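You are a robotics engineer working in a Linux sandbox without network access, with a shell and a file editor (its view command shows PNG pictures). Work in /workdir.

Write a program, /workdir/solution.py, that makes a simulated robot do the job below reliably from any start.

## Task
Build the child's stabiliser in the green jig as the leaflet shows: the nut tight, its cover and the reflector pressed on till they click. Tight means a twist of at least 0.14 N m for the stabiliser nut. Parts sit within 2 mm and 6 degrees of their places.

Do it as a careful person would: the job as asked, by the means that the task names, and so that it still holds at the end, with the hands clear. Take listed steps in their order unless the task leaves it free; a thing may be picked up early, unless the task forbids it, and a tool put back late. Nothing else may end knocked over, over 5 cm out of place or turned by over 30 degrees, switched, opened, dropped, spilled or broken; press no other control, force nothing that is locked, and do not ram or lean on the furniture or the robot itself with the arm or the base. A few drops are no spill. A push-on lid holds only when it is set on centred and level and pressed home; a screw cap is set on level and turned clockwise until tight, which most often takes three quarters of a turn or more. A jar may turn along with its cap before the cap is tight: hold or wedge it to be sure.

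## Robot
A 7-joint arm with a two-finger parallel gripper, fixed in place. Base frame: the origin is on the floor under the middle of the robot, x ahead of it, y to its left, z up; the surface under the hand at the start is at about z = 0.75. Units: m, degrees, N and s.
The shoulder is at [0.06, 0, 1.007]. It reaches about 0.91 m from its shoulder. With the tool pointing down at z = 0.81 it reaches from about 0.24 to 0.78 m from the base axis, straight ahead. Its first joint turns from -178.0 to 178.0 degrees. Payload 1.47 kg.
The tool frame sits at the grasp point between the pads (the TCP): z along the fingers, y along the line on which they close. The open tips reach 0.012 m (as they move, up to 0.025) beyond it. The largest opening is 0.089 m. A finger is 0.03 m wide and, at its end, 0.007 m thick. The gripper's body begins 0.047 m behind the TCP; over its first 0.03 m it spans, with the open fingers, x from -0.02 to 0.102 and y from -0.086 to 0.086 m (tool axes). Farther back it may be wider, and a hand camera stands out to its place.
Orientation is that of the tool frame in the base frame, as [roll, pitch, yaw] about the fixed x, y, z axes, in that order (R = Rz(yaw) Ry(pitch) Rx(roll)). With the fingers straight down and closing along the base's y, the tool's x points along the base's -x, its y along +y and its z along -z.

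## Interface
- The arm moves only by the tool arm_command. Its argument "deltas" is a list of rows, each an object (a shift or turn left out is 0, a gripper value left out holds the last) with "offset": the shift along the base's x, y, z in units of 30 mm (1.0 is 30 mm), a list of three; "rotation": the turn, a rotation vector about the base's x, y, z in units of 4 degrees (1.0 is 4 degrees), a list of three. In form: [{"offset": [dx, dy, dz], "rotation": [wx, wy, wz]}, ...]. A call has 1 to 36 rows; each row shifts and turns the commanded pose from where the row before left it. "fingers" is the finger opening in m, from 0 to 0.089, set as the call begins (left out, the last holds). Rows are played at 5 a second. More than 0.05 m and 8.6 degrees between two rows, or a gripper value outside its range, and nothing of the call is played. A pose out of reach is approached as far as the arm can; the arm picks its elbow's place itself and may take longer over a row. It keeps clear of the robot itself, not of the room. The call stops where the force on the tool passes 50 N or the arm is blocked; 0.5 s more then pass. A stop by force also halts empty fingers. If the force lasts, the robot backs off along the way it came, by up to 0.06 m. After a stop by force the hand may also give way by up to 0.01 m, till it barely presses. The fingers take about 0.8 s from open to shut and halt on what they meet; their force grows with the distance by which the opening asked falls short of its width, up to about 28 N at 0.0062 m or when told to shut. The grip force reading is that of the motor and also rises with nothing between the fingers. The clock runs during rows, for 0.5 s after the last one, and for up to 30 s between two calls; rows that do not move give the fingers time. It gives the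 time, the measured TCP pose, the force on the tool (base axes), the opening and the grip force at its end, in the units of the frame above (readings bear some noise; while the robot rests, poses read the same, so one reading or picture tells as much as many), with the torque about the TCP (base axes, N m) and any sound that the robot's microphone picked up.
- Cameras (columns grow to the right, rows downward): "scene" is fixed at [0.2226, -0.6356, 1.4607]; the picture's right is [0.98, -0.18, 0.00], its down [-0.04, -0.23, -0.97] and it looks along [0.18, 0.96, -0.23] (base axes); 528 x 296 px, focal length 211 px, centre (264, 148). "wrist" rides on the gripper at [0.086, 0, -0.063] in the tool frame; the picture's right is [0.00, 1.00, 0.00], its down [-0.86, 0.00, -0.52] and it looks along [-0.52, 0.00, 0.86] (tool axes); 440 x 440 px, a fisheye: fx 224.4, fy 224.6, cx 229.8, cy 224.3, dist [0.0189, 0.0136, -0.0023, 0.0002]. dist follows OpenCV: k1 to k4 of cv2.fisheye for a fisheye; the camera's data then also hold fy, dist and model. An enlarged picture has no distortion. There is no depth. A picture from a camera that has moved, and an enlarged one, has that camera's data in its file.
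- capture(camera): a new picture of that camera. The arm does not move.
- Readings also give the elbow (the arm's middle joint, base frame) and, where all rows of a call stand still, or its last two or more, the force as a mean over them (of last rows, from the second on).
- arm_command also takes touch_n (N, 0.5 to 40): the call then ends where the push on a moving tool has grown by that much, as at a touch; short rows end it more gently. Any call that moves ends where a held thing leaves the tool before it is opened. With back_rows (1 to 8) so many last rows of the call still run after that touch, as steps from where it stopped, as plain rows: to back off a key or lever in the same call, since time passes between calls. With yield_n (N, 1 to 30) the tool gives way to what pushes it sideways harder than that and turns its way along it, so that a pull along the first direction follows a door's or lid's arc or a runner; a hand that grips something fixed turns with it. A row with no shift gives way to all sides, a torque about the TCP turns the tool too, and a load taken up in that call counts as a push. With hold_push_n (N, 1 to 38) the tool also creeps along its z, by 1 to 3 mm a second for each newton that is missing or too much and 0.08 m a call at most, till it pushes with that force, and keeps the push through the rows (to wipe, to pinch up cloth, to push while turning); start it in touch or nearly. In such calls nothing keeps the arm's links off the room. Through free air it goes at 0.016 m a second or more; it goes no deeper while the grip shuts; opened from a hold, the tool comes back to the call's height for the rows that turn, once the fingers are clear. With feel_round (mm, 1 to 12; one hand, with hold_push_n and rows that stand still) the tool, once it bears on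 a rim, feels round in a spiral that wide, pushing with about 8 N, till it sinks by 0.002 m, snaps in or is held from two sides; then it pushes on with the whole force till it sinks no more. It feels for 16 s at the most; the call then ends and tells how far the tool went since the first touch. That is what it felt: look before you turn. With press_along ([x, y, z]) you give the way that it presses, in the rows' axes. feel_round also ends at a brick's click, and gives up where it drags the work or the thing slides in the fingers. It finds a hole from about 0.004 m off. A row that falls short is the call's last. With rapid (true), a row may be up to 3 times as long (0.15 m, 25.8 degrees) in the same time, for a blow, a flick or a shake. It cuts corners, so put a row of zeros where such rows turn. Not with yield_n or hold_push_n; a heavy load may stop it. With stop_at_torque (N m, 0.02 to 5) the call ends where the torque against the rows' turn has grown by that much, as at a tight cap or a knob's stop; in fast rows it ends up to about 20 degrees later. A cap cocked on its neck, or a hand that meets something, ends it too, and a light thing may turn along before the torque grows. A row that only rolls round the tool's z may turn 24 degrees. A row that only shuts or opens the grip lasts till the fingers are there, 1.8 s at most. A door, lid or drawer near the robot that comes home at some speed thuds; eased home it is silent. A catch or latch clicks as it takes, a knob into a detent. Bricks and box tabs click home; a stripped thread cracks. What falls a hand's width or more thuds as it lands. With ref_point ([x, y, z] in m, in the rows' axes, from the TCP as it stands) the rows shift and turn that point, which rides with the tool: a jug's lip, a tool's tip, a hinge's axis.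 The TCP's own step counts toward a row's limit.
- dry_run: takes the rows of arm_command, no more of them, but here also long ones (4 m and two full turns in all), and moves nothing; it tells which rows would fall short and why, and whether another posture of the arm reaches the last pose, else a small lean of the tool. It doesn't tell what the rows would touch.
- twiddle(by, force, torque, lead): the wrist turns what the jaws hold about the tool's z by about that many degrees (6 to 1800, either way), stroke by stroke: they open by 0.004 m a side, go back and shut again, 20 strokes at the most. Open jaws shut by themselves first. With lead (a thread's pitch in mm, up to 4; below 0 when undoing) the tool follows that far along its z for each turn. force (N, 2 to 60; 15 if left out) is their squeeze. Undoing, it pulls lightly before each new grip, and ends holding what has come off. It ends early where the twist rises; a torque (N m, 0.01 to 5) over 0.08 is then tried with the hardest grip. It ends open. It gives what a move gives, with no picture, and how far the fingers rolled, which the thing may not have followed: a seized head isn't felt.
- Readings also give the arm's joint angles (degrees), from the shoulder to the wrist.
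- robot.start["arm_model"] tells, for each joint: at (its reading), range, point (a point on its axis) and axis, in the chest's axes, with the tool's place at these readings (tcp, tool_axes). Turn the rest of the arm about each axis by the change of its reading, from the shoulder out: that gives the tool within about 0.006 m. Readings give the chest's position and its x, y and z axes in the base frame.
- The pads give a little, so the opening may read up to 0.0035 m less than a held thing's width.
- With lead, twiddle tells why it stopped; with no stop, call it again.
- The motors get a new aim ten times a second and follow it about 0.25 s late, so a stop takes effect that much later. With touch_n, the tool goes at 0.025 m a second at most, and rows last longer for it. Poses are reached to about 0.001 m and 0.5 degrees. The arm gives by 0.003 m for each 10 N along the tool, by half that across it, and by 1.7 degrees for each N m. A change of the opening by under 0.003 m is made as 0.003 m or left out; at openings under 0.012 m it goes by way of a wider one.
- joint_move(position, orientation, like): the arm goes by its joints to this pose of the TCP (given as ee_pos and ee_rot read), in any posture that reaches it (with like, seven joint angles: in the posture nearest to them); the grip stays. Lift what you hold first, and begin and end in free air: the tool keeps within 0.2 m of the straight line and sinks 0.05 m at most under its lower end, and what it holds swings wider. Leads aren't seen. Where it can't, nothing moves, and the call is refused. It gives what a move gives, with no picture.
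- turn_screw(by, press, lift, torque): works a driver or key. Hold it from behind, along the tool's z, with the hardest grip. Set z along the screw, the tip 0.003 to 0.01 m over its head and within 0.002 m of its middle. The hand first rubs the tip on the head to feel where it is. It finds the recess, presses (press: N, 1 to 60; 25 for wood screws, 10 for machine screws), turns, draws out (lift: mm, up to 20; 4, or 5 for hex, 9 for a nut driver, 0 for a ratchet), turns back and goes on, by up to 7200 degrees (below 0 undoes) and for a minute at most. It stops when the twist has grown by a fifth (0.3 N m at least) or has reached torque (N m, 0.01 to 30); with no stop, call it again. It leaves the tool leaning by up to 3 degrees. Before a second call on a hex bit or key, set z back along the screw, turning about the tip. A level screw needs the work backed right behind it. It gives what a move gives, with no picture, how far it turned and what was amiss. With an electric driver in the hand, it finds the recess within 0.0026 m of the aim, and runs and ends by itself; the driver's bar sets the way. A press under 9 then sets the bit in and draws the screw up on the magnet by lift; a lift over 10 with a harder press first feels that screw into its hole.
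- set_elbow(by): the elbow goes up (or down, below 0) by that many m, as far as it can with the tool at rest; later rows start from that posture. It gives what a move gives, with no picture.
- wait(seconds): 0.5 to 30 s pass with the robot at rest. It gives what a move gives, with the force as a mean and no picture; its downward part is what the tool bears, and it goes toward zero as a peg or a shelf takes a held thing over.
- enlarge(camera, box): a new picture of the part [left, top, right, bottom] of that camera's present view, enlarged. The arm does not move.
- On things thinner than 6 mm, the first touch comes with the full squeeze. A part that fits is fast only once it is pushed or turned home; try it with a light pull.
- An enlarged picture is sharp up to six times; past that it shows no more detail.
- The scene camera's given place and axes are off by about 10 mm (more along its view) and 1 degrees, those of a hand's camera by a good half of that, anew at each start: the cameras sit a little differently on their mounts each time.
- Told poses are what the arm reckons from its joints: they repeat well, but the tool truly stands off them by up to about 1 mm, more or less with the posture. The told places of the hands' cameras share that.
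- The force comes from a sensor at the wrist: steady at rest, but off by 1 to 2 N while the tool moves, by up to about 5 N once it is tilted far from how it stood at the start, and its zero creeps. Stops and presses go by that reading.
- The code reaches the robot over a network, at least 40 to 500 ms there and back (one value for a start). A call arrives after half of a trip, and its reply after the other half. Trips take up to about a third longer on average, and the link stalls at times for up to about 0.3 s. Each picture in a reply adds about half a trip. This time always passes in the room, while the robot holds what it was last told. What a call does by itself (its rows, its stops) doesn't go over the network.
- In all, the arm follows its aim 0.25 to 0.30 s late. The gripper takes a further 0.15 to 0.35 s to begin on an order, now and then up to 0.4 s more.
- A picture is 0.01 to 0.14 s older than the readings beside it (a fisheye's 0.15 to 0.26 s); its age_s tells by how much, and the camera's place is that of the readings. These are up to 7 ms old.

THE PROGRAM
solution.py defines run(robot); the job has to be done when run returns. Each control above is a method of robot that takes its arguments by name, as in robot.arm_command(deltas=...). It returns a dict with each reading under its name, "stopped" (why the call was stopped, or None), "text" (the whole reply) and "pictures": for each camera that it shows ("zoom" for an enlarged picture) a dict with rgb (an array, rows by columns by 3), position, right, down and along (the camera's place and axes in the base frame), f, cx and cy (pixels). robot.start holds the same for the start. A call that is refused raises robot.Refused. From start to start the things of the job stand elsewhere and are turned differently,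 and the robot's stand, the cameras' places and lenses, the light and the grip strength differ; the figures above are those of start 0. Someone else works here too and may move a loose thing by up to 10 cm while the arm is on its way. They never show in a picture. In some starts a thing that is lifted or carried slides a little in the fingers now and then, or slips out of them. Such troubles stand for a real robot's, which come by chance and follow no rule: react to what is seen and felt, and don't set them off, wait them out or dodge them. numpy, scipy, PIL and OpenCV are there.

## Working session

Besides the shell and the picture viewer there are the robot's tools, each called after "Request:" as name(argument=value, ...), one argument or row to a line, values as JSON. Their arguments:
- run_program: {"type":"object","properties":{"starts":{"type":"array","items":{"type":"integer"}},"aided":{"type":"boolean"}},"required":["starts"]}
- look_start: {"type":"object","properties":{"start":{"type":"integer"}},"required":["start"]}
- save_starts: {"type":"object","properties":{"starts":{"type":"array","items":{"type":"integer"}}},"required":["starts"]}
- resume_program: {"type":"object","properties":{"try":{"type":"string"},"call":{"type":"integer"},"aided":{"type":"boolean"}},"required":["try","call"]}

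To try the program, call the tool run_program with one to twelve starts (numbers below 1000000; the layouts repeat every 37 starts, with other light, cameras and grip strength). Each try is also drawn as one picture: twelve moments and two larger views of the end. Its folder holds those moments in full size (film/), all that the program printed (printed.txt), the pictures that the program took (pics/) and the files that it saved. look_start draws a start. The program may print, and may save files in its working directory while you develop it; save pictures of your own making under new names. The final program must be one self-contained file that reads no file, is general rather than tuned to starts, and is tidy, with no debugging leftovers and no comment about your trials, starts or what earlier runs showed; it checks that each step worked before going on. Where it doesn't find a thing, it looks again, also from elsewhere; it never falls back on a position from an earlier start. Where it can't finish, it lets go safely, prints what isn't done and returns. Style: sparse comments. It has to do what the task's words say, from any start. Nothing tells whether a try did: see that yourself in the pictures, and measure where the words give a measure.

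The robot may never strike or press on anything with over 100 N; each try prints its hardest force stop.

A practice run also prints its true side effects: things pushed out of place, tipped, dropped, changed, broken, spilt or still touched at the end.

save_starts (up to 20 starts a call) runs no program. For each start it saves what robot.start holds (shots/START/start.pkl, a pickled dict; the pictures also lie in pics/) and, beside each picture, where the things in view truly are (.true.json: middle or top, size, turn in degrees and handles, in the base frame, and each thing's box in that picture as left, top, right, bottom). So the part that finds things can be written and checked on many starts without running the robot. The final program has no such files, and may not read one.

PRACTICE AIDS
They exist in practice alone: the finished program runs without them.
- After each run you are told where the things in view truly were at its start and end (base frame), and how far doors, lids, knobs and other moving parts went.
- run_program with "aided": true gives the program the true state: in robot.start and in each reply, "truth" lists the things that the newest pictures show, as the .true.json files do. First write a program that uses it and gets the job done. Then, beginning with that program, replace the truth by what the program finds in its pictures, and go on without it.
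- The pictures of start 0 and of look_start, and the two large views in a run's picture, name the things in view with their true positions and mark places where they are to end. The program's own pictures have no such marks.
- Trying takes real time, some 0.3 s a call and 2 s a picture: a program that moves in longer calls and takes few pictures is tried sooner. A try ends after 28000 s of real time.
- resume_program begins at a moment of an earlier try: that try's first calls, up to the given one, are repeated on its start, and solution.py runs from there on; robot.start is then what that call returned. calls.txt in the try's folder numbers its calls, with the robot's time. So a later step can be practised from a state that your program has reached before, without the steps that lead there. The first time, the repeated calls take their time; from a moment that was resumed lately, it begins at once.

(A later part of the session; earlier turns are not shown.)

```bash
cd /workdir && ls && cat mk.sh && wc -l src/*.py dev.py && cat dev.py
```

```text
ba.pkl
ba.py
base.py
c1.py
c2.py
c3.py
c4.py
c5.py
c6.py
c7.py
chaos.py
chaos2.py
d1.py
d2.py
dev.py
e1.py
e2.py
e3.py
e4.py
e5.py
e6.py
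e7.py
e8.py
ev.out
ev.py
ev2.out
ex1.py
gen.py
j1.py
jigfit.pkl
lay.py
lg.sh
log.txt
m2.py
m3.py
m4.py
m5.py
m6.py
m7.py
me.py
meas.py
mk.sh
mo.py
mont.py
off.py
p1.py
p2.py
p3.py
pics
resume.py
resume_t.py
rs.sh
rs2.sh
runs
shots
sl.py
sl2.py
sl3.py
solution.py
src
src_021
src_025
src_032
src_034
src_039
src_040
src_042
src_044
src_050
src_059
src_old
start0
sub.py
t1.py
t10.py
t11.py
t12.py
t13.py
t14.py
t15.py
t16.py
t17.py
t18.py
t19.pkl
t19.py
t2.py
t20.py
t21.py
t22.py
t23.py
t24.py
t25.py
t26.py
t27.py
t28.py
t29.py
t3.py
t30.py
t31.py
t32.py
t33.py
t34.py
t35.py
t36.py
t37.py
t38.py
t39.py
t4.py
t40.py
t41.py
t42.out
t42.py
t43.py
t44.py
t45.py
t46.py
t47.py
t48.py
t49.py
t5.py
t50.py
t51.py
t52.py
t53.py
t6.py
t60.py
t61.py
t62.py
t63.py
t64.py
t65.py
t66.py
t67.py
t68.py
t7.py
t8.py
t9.py
x1.py
x2.py
#!/bin/bash
cd /workdir; cat src/[a-g]_*.py dev.py "$@" > solution.py; python3 -m pyflakes solution.py 2>/dev/null | grep -v redefinition | head
python3 -c "import ast;ast.parse(open('/workdir/solution.py').read())"
   343 src/a_core.py
   203 src/b_view.py
    78 src/c_things.py
   329 src/c_units.py
   223 src/d_site.py
   213 src/e_find.py
   374 src/f_hand.py
   280 src/g_job.py
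   134 dev.py
  2177 total

import pickle,time
np.set_printoptions(precision=1,suppress=True,linewidth=190)
_log=open('log.txt','w')
def log(*a): print(*a,file=_log,flush=True)
_fit=fit; _n=[0]
def _draw(view,pts,img):
    for p in view.project(pts):
        if np.isfinite(p).all() and abs(p).max()<5000: cv2.circle(img,(int(round(p[0]*8)),int(round(p[1]*8))),6,(255,0,0),-1,cv2.LINE_AA,3)
def dump(v): return dict(rgb=v.rgb,told=(v.told.p,v.told.R),eye=(v.eye.p,v.eye.R),tool=(v.tool.p,v.tool.R),gap=v.gap,focal=v.focal,centre=v.centre,dist=v.dist)
import sys
def fit(views,shape,frame,*a,**k):
    F,s=_fit(views,shape,frame,*a,**k)
    if shape not in (jig_shape,sheet_shape,socket_shape) and sys._getframe(1).f_code.co_name not in ('<genexpr>',):
        v=views[-1]; img=v.rgb.copy(); _draw(v,F(v.outline(shape,F)[::2,:3]),img); _n[0]+=1
        who=sys._getframe(1).f_code.co_name
        cv2.imwrite(f'o{_n[0]:03d}_{shape.__self__.name}_{who}_{int(s*100)}.jpg',img[...,::-1])
        pickle.dump((dump(v),(frame.p,frame.R),(F.p,F.R)),open(f'v{_n[0]:03d}.pkl','wb'))
        log(f'     o{_n[0]:03d} {who} {shape.__self__.name} {s:.2f}',JOB[0].jig.local(F.p),f'lean {F.lean:.0f} moved',JOB[0].arm.tool.R.T@(F.p-frame.p))
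    return F,s
JOB=[None]
def _extra(r):
    known=('time','ee_pos','ee_rot','wrist_force','mean force','ft_torque','finger_gap','grasp_force','joint angles','elbow','chest position','chest axes','text','pictures','truth','stopped','stops so far')
    return {k:v for k,v in r.items() if k not in known and 'joints allow' not in k and 'stopped in' not in k}
_play=Arm.play
def play(s,steps,**k):
    ok=_play(s,steps,**k); j=JOB[0]
    if j and j.jig and ('touch_n' in k or 'hold_push_n' in k) and (not ok or 'hold_push_n' in k or k['touch_n']>10):
        log('      push',k.get('touch_n','feel'),'foot' if j.held else 'tip',j.jig.local((s.tool*j.grip).p if j.held else s.tool(0,0,tip_depth(s.gap))),'F',s.force,'gap',round(s.gap,1))
    return ok
Arm.play=play
_read=Arm.read
def read(s,r):
    x=_extra(r); st=r.get('stopped') or ''
    if hasattr(s,'reply') and (x or (st and 'changed by as much' not in st)): log('      reply',r['time'],st[:110],str(x).replace('out of reach, approached as far as the arm can','OOR')[:90],np.round(r['joint angles']) if 'reach' in str(x) else '')
    return _read(s,r)
Arm.read=read
def _plain(x):
    if isinstance(x,Kind): return ('K',x.name)
    if isinstance(x,Step): return ('S',x.name)
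    if isinstance(x,(Frame,Box,Part,Arm,Camera,Job,View)): return ('O',type(x).__name__,{k:_plain(v) for k,v in vars(x).items() if k not in ('robot','reply','smooth') and not (k=='arm' and isinstance(x,Camera))})
    if isinstance(x,list): return [_plain(v) for v in x]
    if isinstance(x,dict): return ('D',[(_plain(k),_plain(v)) for k,v in x.items()])
    return x
_k=[0]
def snap(s):
    _k[0]+=1; pickle.dump(_plain(s),open(f's{_k[0]}.pkl','wb')); return f's{_k[0]}'
def _wrap(cls,name,after=None):
    f=getattr(cls,name)
    def g(s,*a,**k):
        JOB[0]=s; t=time.process_time()
        if not after: log(f'[{s.arm.reply["time"]:.0f}s] {name}',*[getattr(x,'name',None) or x.kind.name for x in a])
        try: r=f(s,*a,**k)
        except (Trouble,Lost) as e: log('  TROUBLE in',name,e,snap(s) if not hasattr(e,'s') else ''); e.s=1; raise
        if after: log(f'  {name} cpu {time.process_time()-t:.1f}',after(s,r,*a))
        return r
    setattr(cls,name,g)
for _m in ('insert','pick','put_down','seek','press_home','drag'): _wrap(Job,_m)
_wrap(Job,'plan_drag',lambda s,r,*a:r and (np.round(tool_angles(r[0])),s.jig.R.T@r[1]))
_wrap(Job,'calibrate',lambda s,r:(s.jig.p,round(s.jig.yaw,1)))
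_wrap(Job,'survey',lambda s,r,*a:' '.join(p.kind.name[:4]+str(s.jig.local(p.frame.p).round().astype(int).tolist()).replace(' ','')+(f'^{p.frame.lean:.0f}' if p.frame.lean>1 else '') for p in s.loose)+f' clutter {len(s.clutter)} bulk {len(s.bulk)}')
_pp=Job.plan_pick
_wrap(Job,'plan_pick',lambda s,r,p,*a:p.kind.name+' '+(f'angles {np.round(tool_angles(r[0]))} gap {r[1]} room {r[2]:.1f}{" ROUGH"*r[3]} pad {r[0].local(p.frame(p.kind.grip))}' if r else 'None'))
_pp2=Job.plan_pick
def plan_pick(s,*a,**k): return (_pp if sys._getframe(1).f_code.co_name in ('handy','turn_wheel') else _pp2)(s,*a,**k)
Job.plan_pick=plan_pick
_sight=Finder.map_bench
def map_bench(s,sights):
    pickle.dump(dict(views=[dump(x.view) for x in sights],jig=(s.jig.p,s.jig.R),leaflet=(s.leaflet.p,s.leaflet.R),tint=s.bench_tint,built=[(p.kind.name,p.frame.p,p.frame.R) for p in s.built]),open(f'survey{_n[0]}.pkl','wb'))
    return _sight(s,sights)
Finder.map_bench=map_bench
NAMES={'stabiliser axle bolt':'bolt','stabiliser washer':'washer','brass wheel bush':'bush','pink stabiliser wheel':'wheel','white stabiliser leg':'leg','stabiliser nut':'nut','black nut cover':'cover','round orange reflector':'reflector'}
TRUTH=[[]]
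_init=Arm.__init__
def _arm_init(s,robot):
    en=robot.enlarge
    def enlarge(**k):
        r=en(**k); TRUTH[0]=r.get('truth') or []; return r
    robot.enlarge=enlarge; _init(s,robot)
Arm.__init__=_arm_init
def _true(s,part):
    t=[x for x in TRUTH[0] if NAMES.get(x['name'])==part.kind.name]
    if not t: return ''
    x=min(t,key=lambda x:norm(vec(*x['centre'])*1e3-part.middle))
    return f"true-est {vec(*x['centre'])*1e3-part.middle} tilt {x['tilt']} est {part.frame.lean:.0f}"
_wrap(Job,'measure',lambda s,r,p:_true(s,p))
_wrap(Job,'regauge',lambda s,r,*a:_true(s,s.held)+f' gap {s.arm.gap:.1f}')

_fp=find_pose
def find_pose(sights,kind,guess,known,boxes,floor):
    F,sup=_fp(sights,kind,guess,known,boxes,floor); j=JOB[0]; level=j.level; _n[0]+=1; ims=[]
    for x in sights:
        img=x.view.rgb.copy()
        if F: _draw(x.view,F(x.view.outline(kind.outline,F)[::2,:3]),img)
        ims.append(img)
    cv2.imwrite(f'o{_n[0]:03d}_{kind.name}_locate_{int(sup*100)}.jpg',np.hstack(ims)[...,::-1])
    pickle.dump(dict(views=[dump(x.view) for x in sights],kind=kind.name,guess=guess,known=known,boxes=[(b.span,b.frame.p,b.frame.R) for b in boxes],level=level,tint=j.bench_tint,truth=TRUTH[0]),open(f'l{_n[0]:03d}.pkl','wb'))
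    log(f'     o{_n[0]:03d} LOCATE {kind.name} guess',j.jig.local(guess),f'{sup:.2f}',*((j.jig.local(F(kind.middle)),_true(j,Part(kind,F)) or f'lean {F.lean:.0f}') if F else ()))
    return F,sup
_wrap(Job,'plan_rest',lambda s,r:f'{s.jig.local(r.p)} lean {r.lean:.0f} tool {np.round(tool_angles(s.tool_for(r)))}')
_sc=Job.stand_clear
def stand_clear(s):
    _sc(s)
    if s.jig:
        try:
            s.arm.fingers(OPEN); s.go(s.viewpoint(s.jig(30,0,60),150,s.jig.R@vec(0,-95,0))); cv2.imwrite('end.jpg',s.camera.close(s.jig(40,0,55),110).rgb[...,::-1])
            log('END',s.arm.clicks,*[f"{NAMES[x['name']]}{s.jig.local(vec(*x['centre'])*1e3).round(1).tolist()}" for x in TRUTH[0] if x['name'] in NAMES])
        except Trouble: pass
Job.stand_clear=stand_clear

_tg=Arm.tangled
def tangled(s):
    t=_tg(s); d=s.joints[4:]-s.wrist_angles(s.tool)
    if t or abs(d[2])>25: log('      POSTURE',t,s.joints.round(),s.wrist_angles(s.tool).round())
    return t
Arm.tangled=tangled

_re=Arm.raise_elbow
def raise_elbow(s):
    r=s.reply; _re(s)
    if s.reply is not r: log('      ELBOW',r['elbow'],s.reply['elbow'],np.round(r['joint angles']),s.joints.round(),'dt %.1f'%(s.reply['time']-r['time']),'moved',vec(*s.reply['ee_pos'])*1e3-vec(*r['ee_pos'])*1e3)
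Arm.raise_elbow=raise_elbow
ATTEMPTS=7
_mount=Job.mount
def mount(s):
    if s.arm.reply['time']>CAP: raise Lost('dev time cap')
    return _mount(s)
Job.mount=mount
CAP=2000
_persist=Job.persist
def persist(s,action,name,attempts):
    if s.jig: JOB[0]=s; s.arm.rest(); log(f'STEP {name} t={s.arm.reply["time"]:.1f} {snap(s)}')
    return _persist(s,action,name,attempts)
Job.persist=persist
```

```bash
cd /workdir && cat src/g_job.py
```

```text
# ---------------------------------------------------------------- the job

# Each part's foot is lowered from the entry, where it meets the assembly, to where it stops; it ends at its seat.
Step = namedtuple("Step", "name kind x entry stop seat")
STEPS = [Step("bolt", BOLT, 0, 17.3, 12.5, 12.5),
         Step("first washer", WASHER, 0, 77, 21, 18.4),
         Step("bush", BUSH, 0, 77, 21.5, 21.5),
         Step("wheel", WHEEL, 0, 77, 20.9, 20.9),
         Step("second washer", WASHER, 0, 77, 57, 55),
         Step("leg", LEG, 0, 77, 58.5, 58.5),
         Step("third washer", WASHER, 0, 77, 64, 61.5),
         Step("nut", NUT, 0, 77, 73.5, 64.3),
         Step("cover", COVER, 0, 73, 66.2, 64.5),
         Step("reflector", REFLECTOR, REFLECTOR_HOLE, 61.5, 58.5, 56.5)]
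TIGHT = 0.2
ATTEMPTS = 14


class Job(Hand):
    def __init__(self, robot):
        super().__init__(robot)
        self.todo = list(STEPS)
        self.placed = None
        self.clicks = self.vain_searches = 0

    def build(self):
        self.persist(self.find_way_about, "finding the jig and the parts", 3)
        while self.todo:
            self.placed, self.clicks, self.vain_searches = None, self.arm.clicks, 0
            self.persist(self.mount, self.todo[0].name, ATTEMPTS)
            self.todo.pop(0)

    def persist(self, action, name, attempts):
        for _ in range(attempts):
            try:
                return action()
            except (Trouble, self.arm.robot.Refused) as trouble:
                print(f"{name}: {trouble}")
                self.arm.rest()
        raise Lost(f"{name}: too many attempts")

    def wanted(self):
        return [step.kind for step in self.todo]

    def find_way_about(self):
        self.find_jig()
        self.calibrate()
        self.survey(self.wanted())

    def mount(self):
        step = self.todo[0]
        self.free_hand()
        if not self.placed:
            self.check_assembly(step)
        if not self.placed:
            self.find_missing()
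            self.clear_way()
            self.fetch(step.kind)
            self.insert(step)
        if step.kind is NUT:
            self.tighten(step)
        if step.kind in (COVER, REFLECTOR):
            self.press_home(step)

    def free_hand(self):
        """Brings the hand up and empty, whatever went wrong before."""
        if self.held and not self.holds():
            self.release()
        if self.clearance(self.arm.tool, self.arm.gap, self.obstacles(), self.load() if self.held else ()) < 14:
            on_axis = norm((self.arm.tool.p - self.jig.p)[:2]) < 70
            self.arm.shift(UP * max(20, self.level + (135 if on_axis else 80) - self.arm.tool.p[2]), step=8)
        if self.held:
            self.put_down()

    def find_missing(self):
        """Where a search finds nothing or a stand has moved, the whole bench is taken in anew."""
        for _ in range(4):
            kind = next((kind for kind in self.wanted() if self.lacks(kind)), None)
            if kind is None:
                return
            expected, part = self.last_seen.get(kind), self.seek(kind)
            self.vain_searches += part is None
            if self.vain_searches > 2:
                raise Lost(f"the {kind.name} is nowhere to be seen")
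            if part is None or self.on_stand(part) and expected is not None and norm(part.middle - expected) > 15:
                self.survey(self.wanted())
        raise Trouble("parts are missing")

    def lacks(self, kind):
        return sum(part.kind is kind for part in self.loose) < self.wanted().count(kind)

    def seat(self, step, height):
        return self.jig * Frame((step.x, 0, height))

    def clear_way(self):
        """Moves aside the parts that the wheel and the leg would cover or hem in."""
        coming = [Part(step.kind, self.seat(step, step.seat)) for step in self.todo if step.kind in (WHEEL, LEG)]
        if len(coming) < 2:
            return
        points = np.vstack([part.points() for part in coming])
        for part in [part for part in self.loose if part.kind not in (BOLT, BUSH, WHEEL, LEG, self.todo[0].kind)]:
            away = norm((part.middle - self.jig.p)[:2])
            if away < 130 and not self.on_stand(part):
                plan = self.plan_pick(part, points) if away > 62 + part.kind.size else None
                if plan is None or plan.room < 3:
                    self.pick(part)
                    self.put_down()
        self.find_missing()

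    def fetch(self, kind):
        """Takes up a part of this kind; one that lies or is hard to get at is first stood up in the open."""
        for _ in range(4):
            parts = [part for part in self.loose if part.kind is kind]
            if self.pick(min(parts, key=lambda part: (self.on_stand(part), norm(part.middle - self.arm.shoulder)))):
                return
            self.put_down()
            self.find_missing()
        raise Trouble(f"the {kind.name} does not stay upright")

    def height(self):
        return (self.arm.tool * self.grip).p[2] - self.level

    def plan_seat(self, step):
        frames = spins(self.seat(step, step.stop), range(0, 360, step.kind.period or 10))
        seat = self.best_of(frames, (2, step.entry - step.stop + 2, step.entry - step.stop + 20))
        if seat is None:
            raise Trouble(f"the {step.kind.name} needs another grip")
        return seat

    def insert(self, step):
        kind, arm, rise = step.kind, self.arm, step.entry - step.stop
        self.carry(self.plan_seat(step).moved(UP * (rise + 15)))
        self.regauge()
        seat = self.plan_seat(step)
        self.carry(seat.moved(UP * (rise + 15)))
        self.lower(self.tool_for(seat.moved(UP * (rise + 2.5))))
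        for attempt in range(3):
            self.regauge()
            arm.move(self.tool_for(seat.moved(UP * (rise + 2))), step=1.5, touch_n=4)
            if self.slide_on(step, attempt == 0):
                break
            arm.shift(UP * max(2, step.entry + 3 - self.height()), step=3)
        else:
            raise Trouble(f"the {kind.name} does not go on")
        if kind in (COVER, REFLECTOR) and arm.clicks == self.clicks:
            if self.height() < step.stop - 3.3:
                raise Trouble(f"the {kind.name} does not meet its seat")
            arm.shift(-UP * 14, step=1.0, touch_n=30)
        self.release()
        arm.shift(UP * (rise + 30))
        self.confirm(step, [self.camera.close(seat(kind.middle), kind.size * 1.1 + 12)], True)
        if not self.placed:
            raise Trouble(f"the {kind.name} is not seen on its seat")

    def descend(self, step):
        """Lowers the part till it touches; gives how far it is from its stop."""
        self.check_grip()
        self.arm.shift(UP * (step.stop - 4 * (step.kind is not WASHER) - self.height()), step=1.5, touch_n=4)
        self.check_grip()
        return self.height() - step.stop

    def slide_on(self, step, first):
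        """Tells whether the part got down to its stop. One that touches at another height than
        expected sits nearer to or farther from the camera than it seemed."""
        arm, rise = self.arm, step.entry - step.stop
        short = self.descend(step)
        if short < min(4, 0.3 * rise):
            return True
        if first and short > 0.6 * rise and 1.5 < abs(short - rise) < 7:
            ray = self.grip(step.kind.grip) - self.camera.mount.p
            self.grip = self.grip.moved(ray * (rise - short) / (arm.tool.R[2] @ ray))
            return False
        arm.play(still(8), hold_push_n=8, feel_round=3, press_along=DOWN)
        if not arm.reply["stopped"] and self.height() > step.stop + short - 1.5:
            return False
        return arm.clicks > self.clicks or self.descend(step) < min(4, 0.6 * rise)

    def find_on_axis(self, step, views, top):
        """The part's frame where it sits on its axis, from its seat up to the top height, and the share of it found."""
        kind, post = step.kind, [POST.at(self.jig)]
        frames = spins(self.seat(step, step.seat), range(0, 60, 4) if kind.period == 60 else range(-3, 4) if kind is LEG else (0,))
        shifts = np.array([shift + UP * z for z in np.arange(-2, top - step.seat, 0.3) for shift in grid_of(0.5, 0.5)])
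        frame = rank(views, kind.shape, frames, shifts, post)[0]
        return fit(views, kind.shape, frame, (0.5, 0.5, 1, 0.5, 0.5, 1.0 * bool(kind.period)), boxes=post)

    def confirm(self, step, views, felt):
        """Counts the part as placed if the views show it on its seat; less need show if it was felt or heard to get there."""
        frame, support = self.find_on_axis(step, views, step.stop + 3)
        if support > step.kind.bar * (0.8 if felt else 1) and step.seat - 2.5 < frame.p[2] - self.level < step.stop + (5.5 if felt else 3):
            self.placed = Part(step.kind, frame)
            self.built.append(self.placed)

    def check_assembly(self, step):
        """A part that left the fingers over its seat may have fallen into place, or hang on the bolt."""
        kind, seat = step.kind, Part(step.kind, self.seat(step, step.seat))
        if not self.lacks(kind) or kind not in self.last_seen or norm((self.last_seen[kind] - seat.middle)[:2]) > 30:
            return
        self.arm.fingers(OPEN)
        views = self.look_round(seat.middle + UP * (step.entry - step.seat) / 2, kind.size * 1.1 + 40)
        if len(views) < 2:
            raise Trouble("the assembly cannot be looked at")
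        self.confirm(step, views, self.arm.clicks > self.clicks)
        if not self.placed:
            leaning = [spun for lean in (0, 6, 12, 20, 30) for spun in spins(seat.frame * Frame((0, 0, 0), turn(0, lean, 0)), range(0, 360, 360 // (lean // 2 + 1)))]
            shifts = np.array([shift + UP * z for z in np.arange(step.stop - step.seat + 2, step.entry - step.seat + 3, 1.0) for shift in grid_of(3, 1)])
            frame = rank(views, kind.shape, leaning, shifts, blur=0.6)[0]
            frame, support = fit(views, kind.shape, frame, (2, 2, 2, 5, 5, 20 * bool(kind.period)), (1.5, 1.0, 0.5, 0.3))
            if support > kind.bar and frame.p[2] - self.level > step.stop + 1.5:
                self.note(Part(kind, frame, fallen=True))

    def look_again(self, step):
        """Measures the placed part anew, from where the hand is or else from all round."""
        part = self.placed
        frame, support = self.find_on_axis(step, [self.look_at(part, 14)], step.stop + 4)
        if support < part.kind.bar:
            frame, support = self.find_on_axis(step, self.look_round(part.middle, part.kind.size + 30) or [self.look_at(part)], step.stop + 4)
        if support < 0.8 * part.kind.bar:
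            self.unseat()
        part.frame = frame
        return frame.p[2] - self.level

    def unseat(self):
        part, self.placed = self.placed, None
        self.built.remove(part)
        self.last_seen[part.kind] = part.middle
        raise Trouble(f"the {part.kind.name} is not on its seat")

    def tighten(self, step):
        arm, nut = self.arm, self.placed
        for _ in range(6):
            tool = self.tool_over(nut, NUT.low, NUT.width, nut.frame.yaw + np.arange(30, 360, 60))
            arm.fingers(NUT.width + 9)
            self.go(tool.moved(UP * 25))
            self.lower(tool)
            stopped = arm.twiddle(by=1800, force=15, torque=TIGHT, lead=1.5)["stopped"] or ""
            height = self.look_again(step)
            if "torque asked" in stopped:
                if height < step.seat + 3.5:
                    return
                self.lower(self.tool_over(nut, NUT.low, NUT.width, [arm.tool.yaw]))
                arm.twiddle(by=-180, force=30, lead=-1.5)
                self.look_again(step)
        raise Trouble("the nut is not tight")

    def press_home(self, step):
        """Presses the part from above with the shut fingers, unless it has clicked and sits home."""
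        arm, part = self.arm, self.placed
        if arm.clicks > self.clicks and part.frame.p[2] - self.level < step.seat + 1.5:
            return
        tool = self.tool_over(part, part.kind.body[:, 2].max(), 0, self.jig.yaw + np.arange(0, 360, 30))
        self.go(tool.moved(UP * 25))
        arm.fingers(0)
        self.lower(tool.moved(-UP * 5))
        if arm.tool.p[2] > tool.p[2] + 4:
            self.unseat()
        arm.shift(-UP * 18, step=1.0, touch_n=34)
        arm.shift(UP * 35)
        arm.fingers(part.kind.width + 9)
        if self.look_again(step) > step.seat + (2 if arm.clicks > self.clicks else 0.8):
            raise Trouble(f"the {part.kind.name} did not click home")

    def stand_clear(self):
        """Lets go of anything still held, on whatever is under it, and lifts the hand away."""
        arm = self.arm
        arm.rest()
        if self.held:
            arm.shift(UP * min(-1, self.level + 20 - arm.tool.p[2]), step=4, touch_n=3)
            self.release()
        if not (self.leaflet and self.look_from(self.jig(40, -30, 60), 240, np.zeros(3), 120)):
            arm.shift(UP * max(5, self.level + 220 - arm.tool.p[2]), step=5, touch_n=5)


def run(robot):
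    job = Job(robot)
    try:
        job.build()
        print("The stabiliser is built.")
    except (Lost, robot.Refused) as reason:
        print(f"Not done: {', '.join(step.name for step in job.todo)} ({reason})")
    job.stand_clear()
```

```bash
cd /workdir && cat src/a_core.py src/b_view.py
```

```text
"""Builds the child's stabiliser in the green jig. Lengths are in mm, angles in degrees."""
from collections import namedtuple
from functools import lru_cache
from itertools import product

import cv2
import numpy as np
from scipy.optimize import least_squares
from scipy.spatial import cKDTree
from scipy.spatial.transform import Rotation

UP = np.array([0.0, 0.0, 1.0])
DOWN = [0, 0, -1]
OPEN = 88.0


class Trouble(Exception):
    """A step did not work."""


class Lost(Exception):
    """The job cannot be finished."""


# ---------------------------------------------------------------- geometry

def vec(*xs):
    return np.array(xs, float)


def norm(v):
    return np.linalg.norm(v, axis=-1)


def wrap(angle, period=360.0):
    return (angle + period / 2) % period - period / 2


def bearing(v):
    return np.degrees(np.arctan2(v[1], v[0]))


def turn(*rotvec):
    return cv2.Rodrigues(np.radians(vec(*rotvec)))[0]


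def turn_of(R):
    return np.degrees(Rotation.from_matrix(R).as_rotvec())


class Frame:
    def __init__(self, p, R=np.eye(3)):
        self.p, self.R = np.array(p, float), R

    def __call__(self, *local):
        return np.asarray(local[0] if len(local) == 1 else local, float) @ self.R.T + self.p

    def __mul__(self, other):
        return Frame(self(other.p), self.R @ other.R)

    def local(self, points):
        return (points - self.p) @ self.R

    def inverse(self):
        return Frame(-self.p @ self.R, self.R.T)

    def moved(self, shift):
        return Frame(self.p + shift, self.R)

    @property
    def yaw(self):
        return bearing(self.R[:, 0])

    @property
    def lean(self):
        return np.degrees(np.arccos(np.clip(self.R[2, 2], -1, 1)))


def upright(p, yaw=0.0):
    return Frame(p, turn(0, 0, yaw))


def tool_frame(p, yaw, tilt=0.0, cant=0.0):
    """Fingers down with the camera towards yaw; a tilt swings the camera over the fingertips, a cant lifts one finger."""
    return Frame(p, turn(0, 0, yaw) @ turn(0, -tilt, 0) @ turn(180 - cant, 0, 0))


def tool_angles(tool):
    x, y, z = tool.R[2]
    return vec(tool.yaw, *np.degrees([np.arctan2(x, np.hypot(y, z)), np.arctan2(y, -z)]))


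def box_distance(points, middle, half):
    out = np.abs(points - middle) - half
    return norm(np.maximum(out, 0)) + np.minimum(out.max(-1), 0)


class Box:
    def __init__(self, x, y, z, frame=Frame((0, 0, 0))):
        self.span, self.frame = np.sort(vec(x, y, z)), frame
        self.middle, self.half = self.span.mean(1), np.ptp(self.span, axis=1) / 2

    def at(self, frame):
        return Box(*self.span, frame * self.frame)

    def distance(self, points):
        return box_distance(self.frame.local(points), self.middle, self.half)

    def hides(self, eye, points, margin=0.0):
        eye = self.frame.local(eye)
        way = self.frame.local(points) - eye + 1e-9
        a, b = (self.span[:, 0] - margin - eye) / way, (self.span[:, 1] + margin - eye) / way
        return np.maximum(np.minimum(a, b).max(-1), 0) < np.minimum(np.maximum(a, b).min(-1), 1)

    def skin(self, step=6.0):
        axes = [np.linspace(lo, hi, int(np.ceil((hi - lo) / step)) + 1) for lo, hi in self.span]
        grid = np.stack(np.meshgrid(*axes), -1).reshape(-1, 3)
        return self.frame(grid[((grid == self.span[:, 0]) | (grid == self.span[:, 1])).any(1)])


def drum(radius, low, high):
    """Points on the wall and top of an upright cylinder."""
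    rims = [(radius, z) for z in np.linspace(low, high, int((high - low) / 6) + 2)]
    rims += [(r, high) for r in np.arange(0.1, radius, 6)]
    return np.vstack([ring(r, z, int(r * 1.5) + 6)[:, :3] for r, z in rims])


# Outlines are rows of a point and its tangent.
def ring(radius, z, n=48, start=0.0, end=360.0, x=0.0):
    a = np.radians(start + (np.arange(n) + 0.5) * (end - start) / n)
    return np.c_[x + radius * np.cos(a), radius * np.sin(a), np.full(n, z), -np.sin(a), np.cos(a), np.zeros(n)]


def line(a, b, n=10):
    a, b = vec(*a), vec(*b)
    return np.c_[a + np.linspace(0.1, 0.9, n)[:, None] * (b - a), np.tile((b - a) / norm(b - a), (n, 1))]


def hexagon(flats, z):
    corners = ring(flats / 3 ** 0.5, z, 6)[:, :3]
    return np.vstack([line(corners[k - 1], corners[k], 8) for k in range(6)])


def facing(outline, eye, slope=0):
    """The points of an anticlockwise outline whose face the eye sees. The slope is that of the face's
    normal: 0 on an outer wall, 90 on a top and 180 in a bore."""
    normals = np.cos(np.radians(slope)) * np.cross(outline[:, 3:], UP) + np.sin(np.radians(slope)) * UP
    return outline[(normals * (eye - outline[:, :3])).sum(1) > 0]


def circles(eye, *edges):
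    """What the eye sees of a round thing's edges, each given by its radius, height and slope."""
    return np.vstack([facing(ring(radius, z, int(np.clip(5 * radius, 32, 64))), eye, slope) for radius, z, slope in edges])


def flanks(radius, low, high, eye, n=12):
    """The two side lines of an upright cylinder."""
    away = np.hypot(eye[0], eye[1])
    if away < radius + 25:
        return np.zeros((0, 6))
    angles = np.radians(bearing(eye)) + vec(-1, 1) * np.arccos(radius / away)
    feet = radius * np.c_[np.cos(angles), np.sin(angles)]
    return np.vstack([line((*f, low), (*f, high), n) for f in feet])


# ---------------------------------------------------------------- the arm

def tip_depth(gap):
    """How far the fingertips reach beyond the tool's origin."""
    return np.sqrt(55.0 ** 2 - (gap / 2 - 9.0) ** 2) - 30.0


# The gripper's body, the wrist and the camera.
HAND_BODY = [Box((-22, 22), (-53, 53), (-78, -47)), Box((-28, 28), (-53, 53), (-95, -78)), Box((-39, 39), (-53, 53), (-160, -95)),
             Box((-62, -30), (-18, 18), (-130, -78)), Box((-48, 48), (-62, 62), (-300, -160)),
             Box((66, 108), (-15, 15), (-88, -46)), Box((30, 90), (-7, 7), (-125, -70))]


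@lru_cache(None)
def finger_boxes(gap, side=1):
    """A finger from its tip to its root, then its bent outer link in slices."""
    tip, inner = tip_depth(gap), gap / 2
    swing = np.radians(60.5) - np.arcsin((inner - 9) / 55)
    elbow = 35 + 55.5 * np.cos(swing), -91 + 55.5 * np.sin(swing)
    sizes = [(15.5, inner + 8, tip - 16, tip), (16, inner + 15, tip - 44, tip - 16), (17, inner + 24, -50, tip - 44)]
    cuts = np.linspace(-95, tip - 44, 8)
    for low, high in zip(cuts, cuts[1:]):
        outer = np.interp(np.clip(elbow[1], low, high), (-98, elbow[1] - 3, elbow[1] + 6, tip - 44), (46, elbow[0], elbow[0], inner + 19))
        sizes.append((9, outer + 1, low, high))
    return [Box((-x, x), (side * inner, side * outer), z) for x, outer, *z in sizes]


@lru_cache(None)
def half_hand(gap):
    """The middles and half sizes of the boxes on one side of the hand."""
    boxes = finger_boxes(gap) + HAND_BODY
    return np.array([box.middle for box in boxes]), np.array([box.half for box in boxes])


class Arm:
    def __init__(self, robot):
        self.robot, self.clicks = robot, 0
        self.read(robot.start)
        self.aim = self.tool
        model = robot.start["arm_model"]
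        chest = vec(*robot.start["chest position"]) * 1000
        self.zero, self.limits = vec(*model["at"]), np.array(model["range"])
        self.pivots = np.array(model["point"]) * 1000 + chest
        self.axes = np.array(model["axis"]) / norm(np.array(model["axis"]))[:, None]
        self.home = Frame(vec(*model["tcp"]) * 1000 + chest, self.tool.R)
        self.shoulder = self.pivots[0]

    def read(self, reply):
        self.reply = reply
        self.tool = Frame(vec(*reply["ee_pos"]) * 1000, Rotation.from_euler("xyz", reply["ee_rot"], degrees=True).as_matrix())
        self.gap = reply["finger_gap"] * 1000
        self.force = vec(*reply["wrist_force"])
        self.joints = vec(*reply["joint angles"])
        self.clicks += any(sound in str(reply.get("heard")) for sound in ("snap", "click"))
        return reply

    def forward(self, joints):
        chain, pivots, axes = Frame((0, 0, 0)), [], []
        for pivot, axis, angle in zip(self.pivots, self.axes, joints - self.zero):
            pivots.append(chain(pivot))
            axes.append(chain.R @ axis)
            R = turn(*axis * angle)
            chain = chain * Frame(pivot - R @ pivot, R)
        return chain * self.home, np.array(pivots), np.array(axes)

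    def wrist_roll(self, tool):
        return wrap(bearing(tool.p - self.shoulder) - tool.yaw)

    def wrist_point(self, tool):
        flange = tool(0, 0, -247)
        out = flange - self.shoulder
        out -= tool.R[:, 2] * (out @ tool.R[:, 2])
        return flange - 76 * out / norm(out)

    def stretch(self, tool):
        return norm(self.wrist_point(tool) - self.shoulder)

    def wrist_angles(self, tool):
        """About how the last three joints stand for this pose, with the elbow up."""
        out = self.wrist_point(tool) - self.shoulder
        span = norm(out)
        droop = np.degrees(np.arccos(np.clip((351 ** 2 + span ** 2 - 298 ** 2) / (702 * span), -1, 1)) - np.arcsin(out[2] / span)) + 12.75
        along, aside, above = tool.R[:, 2] @ turn(0, 0, bearing(out)) @ turn(0, droop, 0)
        hinge = np.cross(turn(0, 0, bearing(out)) @ turn(0, droop, 0)[:, 0], tool.R[:, 2]) @ tool.R
        return np.degrees([np.arctan2(aside, -above), np.arccos(along), np.arctan2(-hinge[0], -hinge[1])])

    def reaches(self, tool, slack=0):
        (twist, bend, roll), (_, tilt, cant) = self.wrist_angles(tool), tool_angles(tool)
        return 230 - slack < self.stretch(tool) < 641 + slack / 4 and abs(self.wrist_roll(tool)) < 158 + slack \
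            and abs(twist) < 95 + slack and bend > 24 - slack and abs(roll) < 160 + slack and tilt < 72 + slack / 4 and abs(cant) < 50

    def tangled(self):
        return abs(self.joints[6] - self.wrist_angles(self.tool)[2]) > 60 or self.joints[5] < 5 or abs(self.joints[2]) > 95

    def raise_elbow(self):
        """The arm lets its elbow sink sideways to spare the wrist, which brings the forearm near the bench."""
        elbow, wrist = self.forward(self.joints)[1][3:5] - self.shoulder
        if abs(np.cross(wrist, elbow)[2]) / norm(wrist[:2]) > 120 and elbow[2] < 170:
            self.read(self.robot.set_elbow(by=0.25))

    def pulled_in(self, tool):
        inward = (self.shoulder - tool.p) * (1, 1, 0)
        for _ in range(4):
            tool = tool.moved(inward / norm(inward) * max(0, self.stretch(tool) - 640) * 1.2)
        return tool

    def posture(self, tool):
        """Joint angles for the pose with the elbow up."""
        joints = vec(bearing(tool.p - self.shoulder), 20, 0, 90, 0, 70, self.wrist_roll(tool))
        for _ in range(40):
            now, pivots, axes = self.forward(joints)
            miss = np.r_[tool.p - now.p, 300 * np.radians(turn_of(tool.R @ now.R.T))]
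            J = np.r_[np.cross(axes, now.p - pivots).T, 300 * axes.T]
            step = np.degrees(J.T @ np.linalg.solve(J @ J.T + 100 * np.eye(6), miss))
            joints = np.clip(joints + step * min(1, 20 / (np.abs(step).max() + 1e-9)), *self.limits.T)
        return joints

    def swing_to(self, tool):
        angles = Rotation.from_matrix(tool.R).as_euler("xyz", degrees=True)
        self.read(self.robot.joint_move(position=(tool.p / 1000).tolist(), orientation=angles.tolist(),
                                        like=self.posture(tool).tolist()))
        self.aim = self.tool

    def between(self, a, b, step, angle=8.0):
        """Poses from a to b that turn the way round the wrist allows."""
        angles, sweep = tool_angles(a), tool_angles(b) - tool_angles(a)
        sweep[0] = wrap(bearing(b.p - self.shoulder) - bearing(a.p - self.shoulder)) - self.wrist_roll(b) + self.wrist_roll(a)
        n = int(max(norm(b.p - a.p) / step, norm(sweep) / angle)) + 1
        return [tool_frame(a.p + (b.p - a.p) * k / n, *angles + sweep * k / n) for k in range(1, n)] + [b]

    def play(self, steps, **options):
        """Runs steps of shift and turn; tells whether they all ran."""
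        rows = []
        for shift, spin in steps:
            n = int(max(norm(shift) / 49, norm(spin) / 8.5)) + 1
            rows += [{"offset": (shift / n / 30).tolist(), "rotation": (spin / n / 4).tolist()}] * n
        for k in range(0, len(rows), 36):
            if self.read(self.robot.arm_command(deltas=rows[k:k + 36], **options))["stopped"]:
                self.aim = self.tool
                return False
        # The tool scatters round its aim, so each reading corrects the aim only in part.
        miss = self.tool.p - self.aim.p - sum(shift for shift, _ in steps)
        self.aim = self.tool.moved(-0.7 * miss * (norm(miss) < 2))
        return True

    def follow(self, poses, **options):
        steps = [(b.p - a.p, turn_of(b.R @ a.R.T)) for a, b in zip([self.aim] + poses, poses)]
        return self.play(steps + still(2), **options)

    def move(self, tool, step=35.0, **options):
        return self.follow(self.between(self.aim, tool, step), **options)

    def shift(self, by, step=20.0, **options):
        n = int(norm(by) / step) + 1
        return self.play([(by / n, np.zeros(3))] * n + still(2), **options)

    def fingers(self, gap):
        rows = 4 + int(abs(gap - self.gap) / 20)
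        self.play(still(rows), fingers=min(gap, OPEN) / 1000)

    def twiddle(self, **options):
        """Turns what is between the fingers, then draws them off it and unwinds the wrist."""
        reply = self.read(self.robot.twiddle(**options))
        self.aim = self.tool
        self.shift(UP * 25)
        excess = self.joints[6] - np.clip(self.joints[6], -100, 100)
        rows = int(abs(excess) / 8) + 1
        self.play([(np.zeros(3), UP * excess / rows)] * rows + still(2))
        return reply

    def rest(self):
        self.read(self.robot.wait(seconds=0.5))


def still(rows):
    return [(np.zeros(3), np.zeros(3))] * rows


# ---------------------------------------------------------------- pictures

class View:
    """A picture from the hand camera, whose told place is corrected by the mount error."""

    def __init__(self, picture, tool, gap, error):
        self.rgb = picture["rgb"]
        self.smooth = cv2.GaussianBlur(self.rgb.astype(np.float32), (0, 0), 0.8)
        u, _, v = np.linalg.svd(np.c_[picture["right"], picture["down"], picture["along"]])
        self.told = Frame(vec(*picture["position"]) * 1000, u @ v)
        self.focal = vec(picture["f"], picture.get("fy", picture["f"]))
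        self.centre = vec(picture["cx"], picture["cy"]) - 0.5
        self.dist = picture.get("dist")
        self.tool, self.gap = tool, gap
        self.eye = self.told * error

    def project(self, points, eye=None):
        d = (eye or self.eye).local(points)
        if self.dist is None:
            return d[..., :2] / np.maximum(d[..., 2:], 1e-3) * self.focal + self.centre
        r = norm(d[..., :2])[..., None] + 1e-9
        t = np.arctan2(r, d[..., 2:])
        return d[..., :2] / r * t * np.polyval([*self.dist[::-1], 1], t * t) * self.focal + self.centre

    def sample(self, image, pixels):
        flat = pixels.reshape(-1, pixels.shape[-2], 2).astype(np.float32)
        values = cv2.remap(image, flat, None, cv2.INTER_LINEAR, borderMode=cv2.BORDER_REPLICATE)
        return values.reshape(pixels.shape[:-1] + image.shape[2:])

    def shows(self, points, boxes=(), margin=1.0):
        pixels = self.project(points)
        seen = ((pixels > 3) & (pixels < vec(*self.rgb.shape[1::-1]) - 4)).all(-1)
        if self.dist is not None:
            seen &= norm(pixels - self.centre) < 225
        for box in finger_boxes(round(self.gap))[:3] + finger_boxes(round(self.gap), -1)[:3] + HAND_BODY[:1]:
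            seen &= ~box.at(self.tool).hides(self.eye.p, points, margin)
        for box in boxes:
            seen &= ~box.hides(self.eye.p, points)
        return seen

    def scale(self, point):
        """Pixels to the millimetre at this point."""
        return self.focal[0] / (norm(point - self.eye.p) if self.dist is not None else self.eye.local(point)[2])

    def slopes(self, blur):
        brightness = self.smooth.mean(2, keepdims=True) + 60
        dx, dy = (cv2.Sobel(self.smooth, cv2.CV_32F, *order) / 8 * 150 / brightness for order in ((1, 0), (0, 1)))
        return cv2.GaussianBlur(np.dstack([(dx * dx).sum(2), (dx * dy).sum(2), (dy * dy).sum(2)]), (0, 0), blur)

    def ray(self, pixels):
        """The directions of an enlarged picture's pixels."""
        flat = (pixels - self.centre) / self.focal
        return np.concatenate([flat, np.ones_like(flat[..., :1])], -1) @ self.eye.R.T

    def steps_across(self, points, tangents, reach):
        """The picture's colour steps along the outline's normals, out to reach pixels."""
        pixels = self.project(points)
        along = self.project(points + 0.1 * tangents) - pixels
        along /= norm(along)[:, None] + 1e-9
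        across = along[:, ::-1] * (1, -1)
        offsets = np.arange(-np.ceil(reach) - 1.5, np.ceil(reach) + 2, 0.5)
        lines = pixels[:, None] + offsets[:, None] * across[:, None]
        colour = sum(self.sample(self.smooth, lines + k * along[:, None]) for k in (-1.5, 0, 1.5)) / 3
        steps = norm(colour[:, 2:] - colour[:, :-2]) * 150 / (colour[:, 1:-1].mean(2) + 60)
        return pixels, across, offsets[1:-1], steps

    def edges(self, points, tangents, reach):
        """The nearest strong edge across each point: its pixel, normal and weight."""
        reach = max(2.0, reach * self.scale(points.mean(0)))
        pixels, across, offsets, steps = self.steps_across(points, tangents, reach)
        mid = steps[:, 1:-1]
        peak = (mid >= steps[:, 2:]) & (mid >= steps[:, :-2])
        k = np.argmax(peak * np.sqrt(mid) * np.exp(-0.5 * (offsets[1:-1] / reach) ** 2), 1)
        row = np.arange(len(k))
        a, b, c = steps[row, k], steps[row, k + 1], steps[row, k + 2]
        offset = offsets[k + 1] + 0.25 * (a - c) / np.minimum(a - 2 * b + c, -1e-6)
        return pixels + offset[:, None] * across, across, peak[row, k] * np.clip((b - 2) / 6, 0, 1)

    def outline(self, shape, frame, boxes=()):
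        edges = shape(frame.local(self.eye.p))
        return edges[self.shows(frame(edges[:, :3]), boxes)]


def rank(views, shape, frames, shifts, boxes=(), blur=0.0, bar=None):
    """Scores the frames, each with the shift that lays the shape on the most edges. With a bar, each
    point of the outline adds what it scores over that, so that a fuller outline counts for more."""
    scores = np.zeros((len(frames), len(shifts)))
    for view in views:
        tensor = view.slopes(max(1.0, blur * view.scale(frames[0].p)))
        for score, frame in zip(scores, frames):
            edges = view.outline(shape, frame, boxes)
            if len(edges) < 12:
                continue
            points = frame(edges[:, :3])
            along = view.project(points + 0.1 * edges[:, 3:] @ frame.R.T) - view.project(points)
            u, v = (along / (norm(along)[:, None] + 1e-9)).T
            t = view.sample(tensor, view.project(points + shifts[:, None]))
            across = np.sqrt(np.maximum(t[..., 0] * v * v - 2 * t[..., 1] * u * v + t[..., 2] * u * u, 0))
            lengthwise = np.sqrt(np.maximum(t[..., 0] + t[..., 2] - across ** 2, 0))
            hits = np.tanh(np.maximum(across - 1.5 * lengthwise, 0) / (3 if blur else 6))
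            score += hits.mean(1) if bar is None else (hits - bar).sum(1)
    return [frames[k].moved(shifts[scores[k].argmax()]) for k in np.argsort(-scores.max(1), kind="stable")]


def search(view, shape, frames, shifts, boxes=()):
    return rank([view], shape, frames, shifts, boxes)[0]


def spins(frame, angles, pivot=None, axis=UP):
    """The frame turned by each of the angles about an axis through the pivot."""
    pivot = frame.p if pivot is None else pivot
    return [Frame(pivot, turn(*axis * angle)) * frame.moved(-pivot) for angle in angles]


def grid_of(reach, step, a=(1, 0, 0), b=(0, 1, 0)):
    line_ = np.arange(-int(reach / step), int(reach / step) + 1) * step
    return np.array([i * vec(*a) + j * vec(*b) for i in line_ for j in line_])


def cube_of(reach, step):
    return np.array(list(product(np.arange(-int(reach / step), int(reach / step) + 1) * step, repeat=3)))


def softened(misses, width):
    return np.sign(misses) * width * np.sqrt(np.log1p((misses / width) ** 2))


def match(view, shape, frame, reach, boxes=()):
    """Pairs the outline with edges; gives a function for their distance in mm, and their weights."""
    edges = view.outline(shape, frame, boxes)
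    if len(edges) < 8:
        return (lambda frame, eye=None: np.zeros(0)), np.zeros(0)
    pixels, across, weight = view.edges(frame(edges[:, :3]), edges[:, 3:] @ frame.R.T, reach)
    scale = view.scale(frame(edges[:, :3].mean(0)))
    return (lambda frame, eye=None: ((view.project(frame(edges[:, :3]), eye) - pixels) * across).sum(1) / scale), weight


def fit(views, shape, frame, slack, reaches=(1.0, 0.5, 0.3), boxes=(), axes=np.eye(3), prior=None):
    """Lays the shape on the pictures' edges. The slack is the doubt in each shift and turn along the
    axes. Gives the frame and the share of the outline that was found."""
    slack, prior = vec(*slack), prior or frame

    def posed(x):
        return Frame(prior.p + axes @ (x[:3] * slack[:3]), turn(*axes @ (x[3:] * slack[3:])) @ prior.R)

    x = np.r_[(frame.p - prior.p) @ axes, turn_of(frame.R @ prior.R.T) @ axes] / np.maximum(slack, 1e-9) * (slack > 0)
    for reach in reaches:
        pairs = [match(view, shape, posed(x), reach, boxes) for view in views]
        x = least_squares(lambda x: np.concatenate(
            [softened(miss(posed(x)), reach / 2) * weight / 0.25 for miss, weight in pairs] + [x]), x, method="lm").x
    hits = np.concatenate([(np.abs(miss(posed(x))) < max(0.3, 0.8 / view.scale(frame.p))) * weight
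                           for view, (miss, weight) in zip(views, pairs)])
    return posed(x), hits.mean() if len(hits) else 0.0


def ramp(x, low, high):
    return np.clip((x - low) / (high - low), 0, 1)


def tints(rgb):
    """Redness, yellowness and brightness on a log scale."""
    r, g, b = np.moveaxis(np.log(rgb.astype(np.float32) + 10), -1, 0)
    return r - g, g - b, (r + g + b) / 3


def ground(centre, yaw, half_x, half_y, step):
    """A level grid of points."""
    x, y = np.meshgrid(np.arange(-half_x, half_x + step / 2, step), np.arange(-half_y, half_y + step / 2, step))
    return upright(centre, yaw)(np.dstack([x, y, 0 * x]))


class Camera:
    def __init__(self, arm):
        self.arm = arm
        self.error = Frame((0, 0, 0))
        self.mounts = []
        self.lens = self.view(arm.robot.start["pictures"]["wrist"])

    def view(self, picture):
        view = View(picture, self.arm.tool, self.arm.gap, self.error)
        if len(self.mounts) < 40:
            self.mounts.append(self.arm.tool.inverse() * view.told)
            R = Rotation.from_matrix([m.R for m in self.mounts]).mean().as_matrix()
            self.told_mount = Frame(np.mean([m.p for m in self.mounts], 0), R)
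        view.tool = view.told * self.told_mount.inverse()
        return view

    @property
    def mount(self):
        return self.told_mount * self.error

    def wide(self):
        return self.view(self.arm.robot.capture(camera="wrist")["pictures"]["wrist"])

    def close(self, point, radius):
        """An enlarged picture of the ball of this radius round the point."""
        eye = self.arm.tool * self.mount
        half = np.clip(self.lens.focal[0] * np.arctan(radius / norm(point - eye.p)), 32, 130)
        x, y = np.clip(self.lens.project(point, eye), half, vec(*self.lens.rgb.shape[1::-1]) - half)
        box = [float(c) for c in (x - half, y - half, x + half, y + half)]
        return self.view(self.arm.robot.enlarge(camera="wrist", box=box)["pictures"]["zoom"])
```

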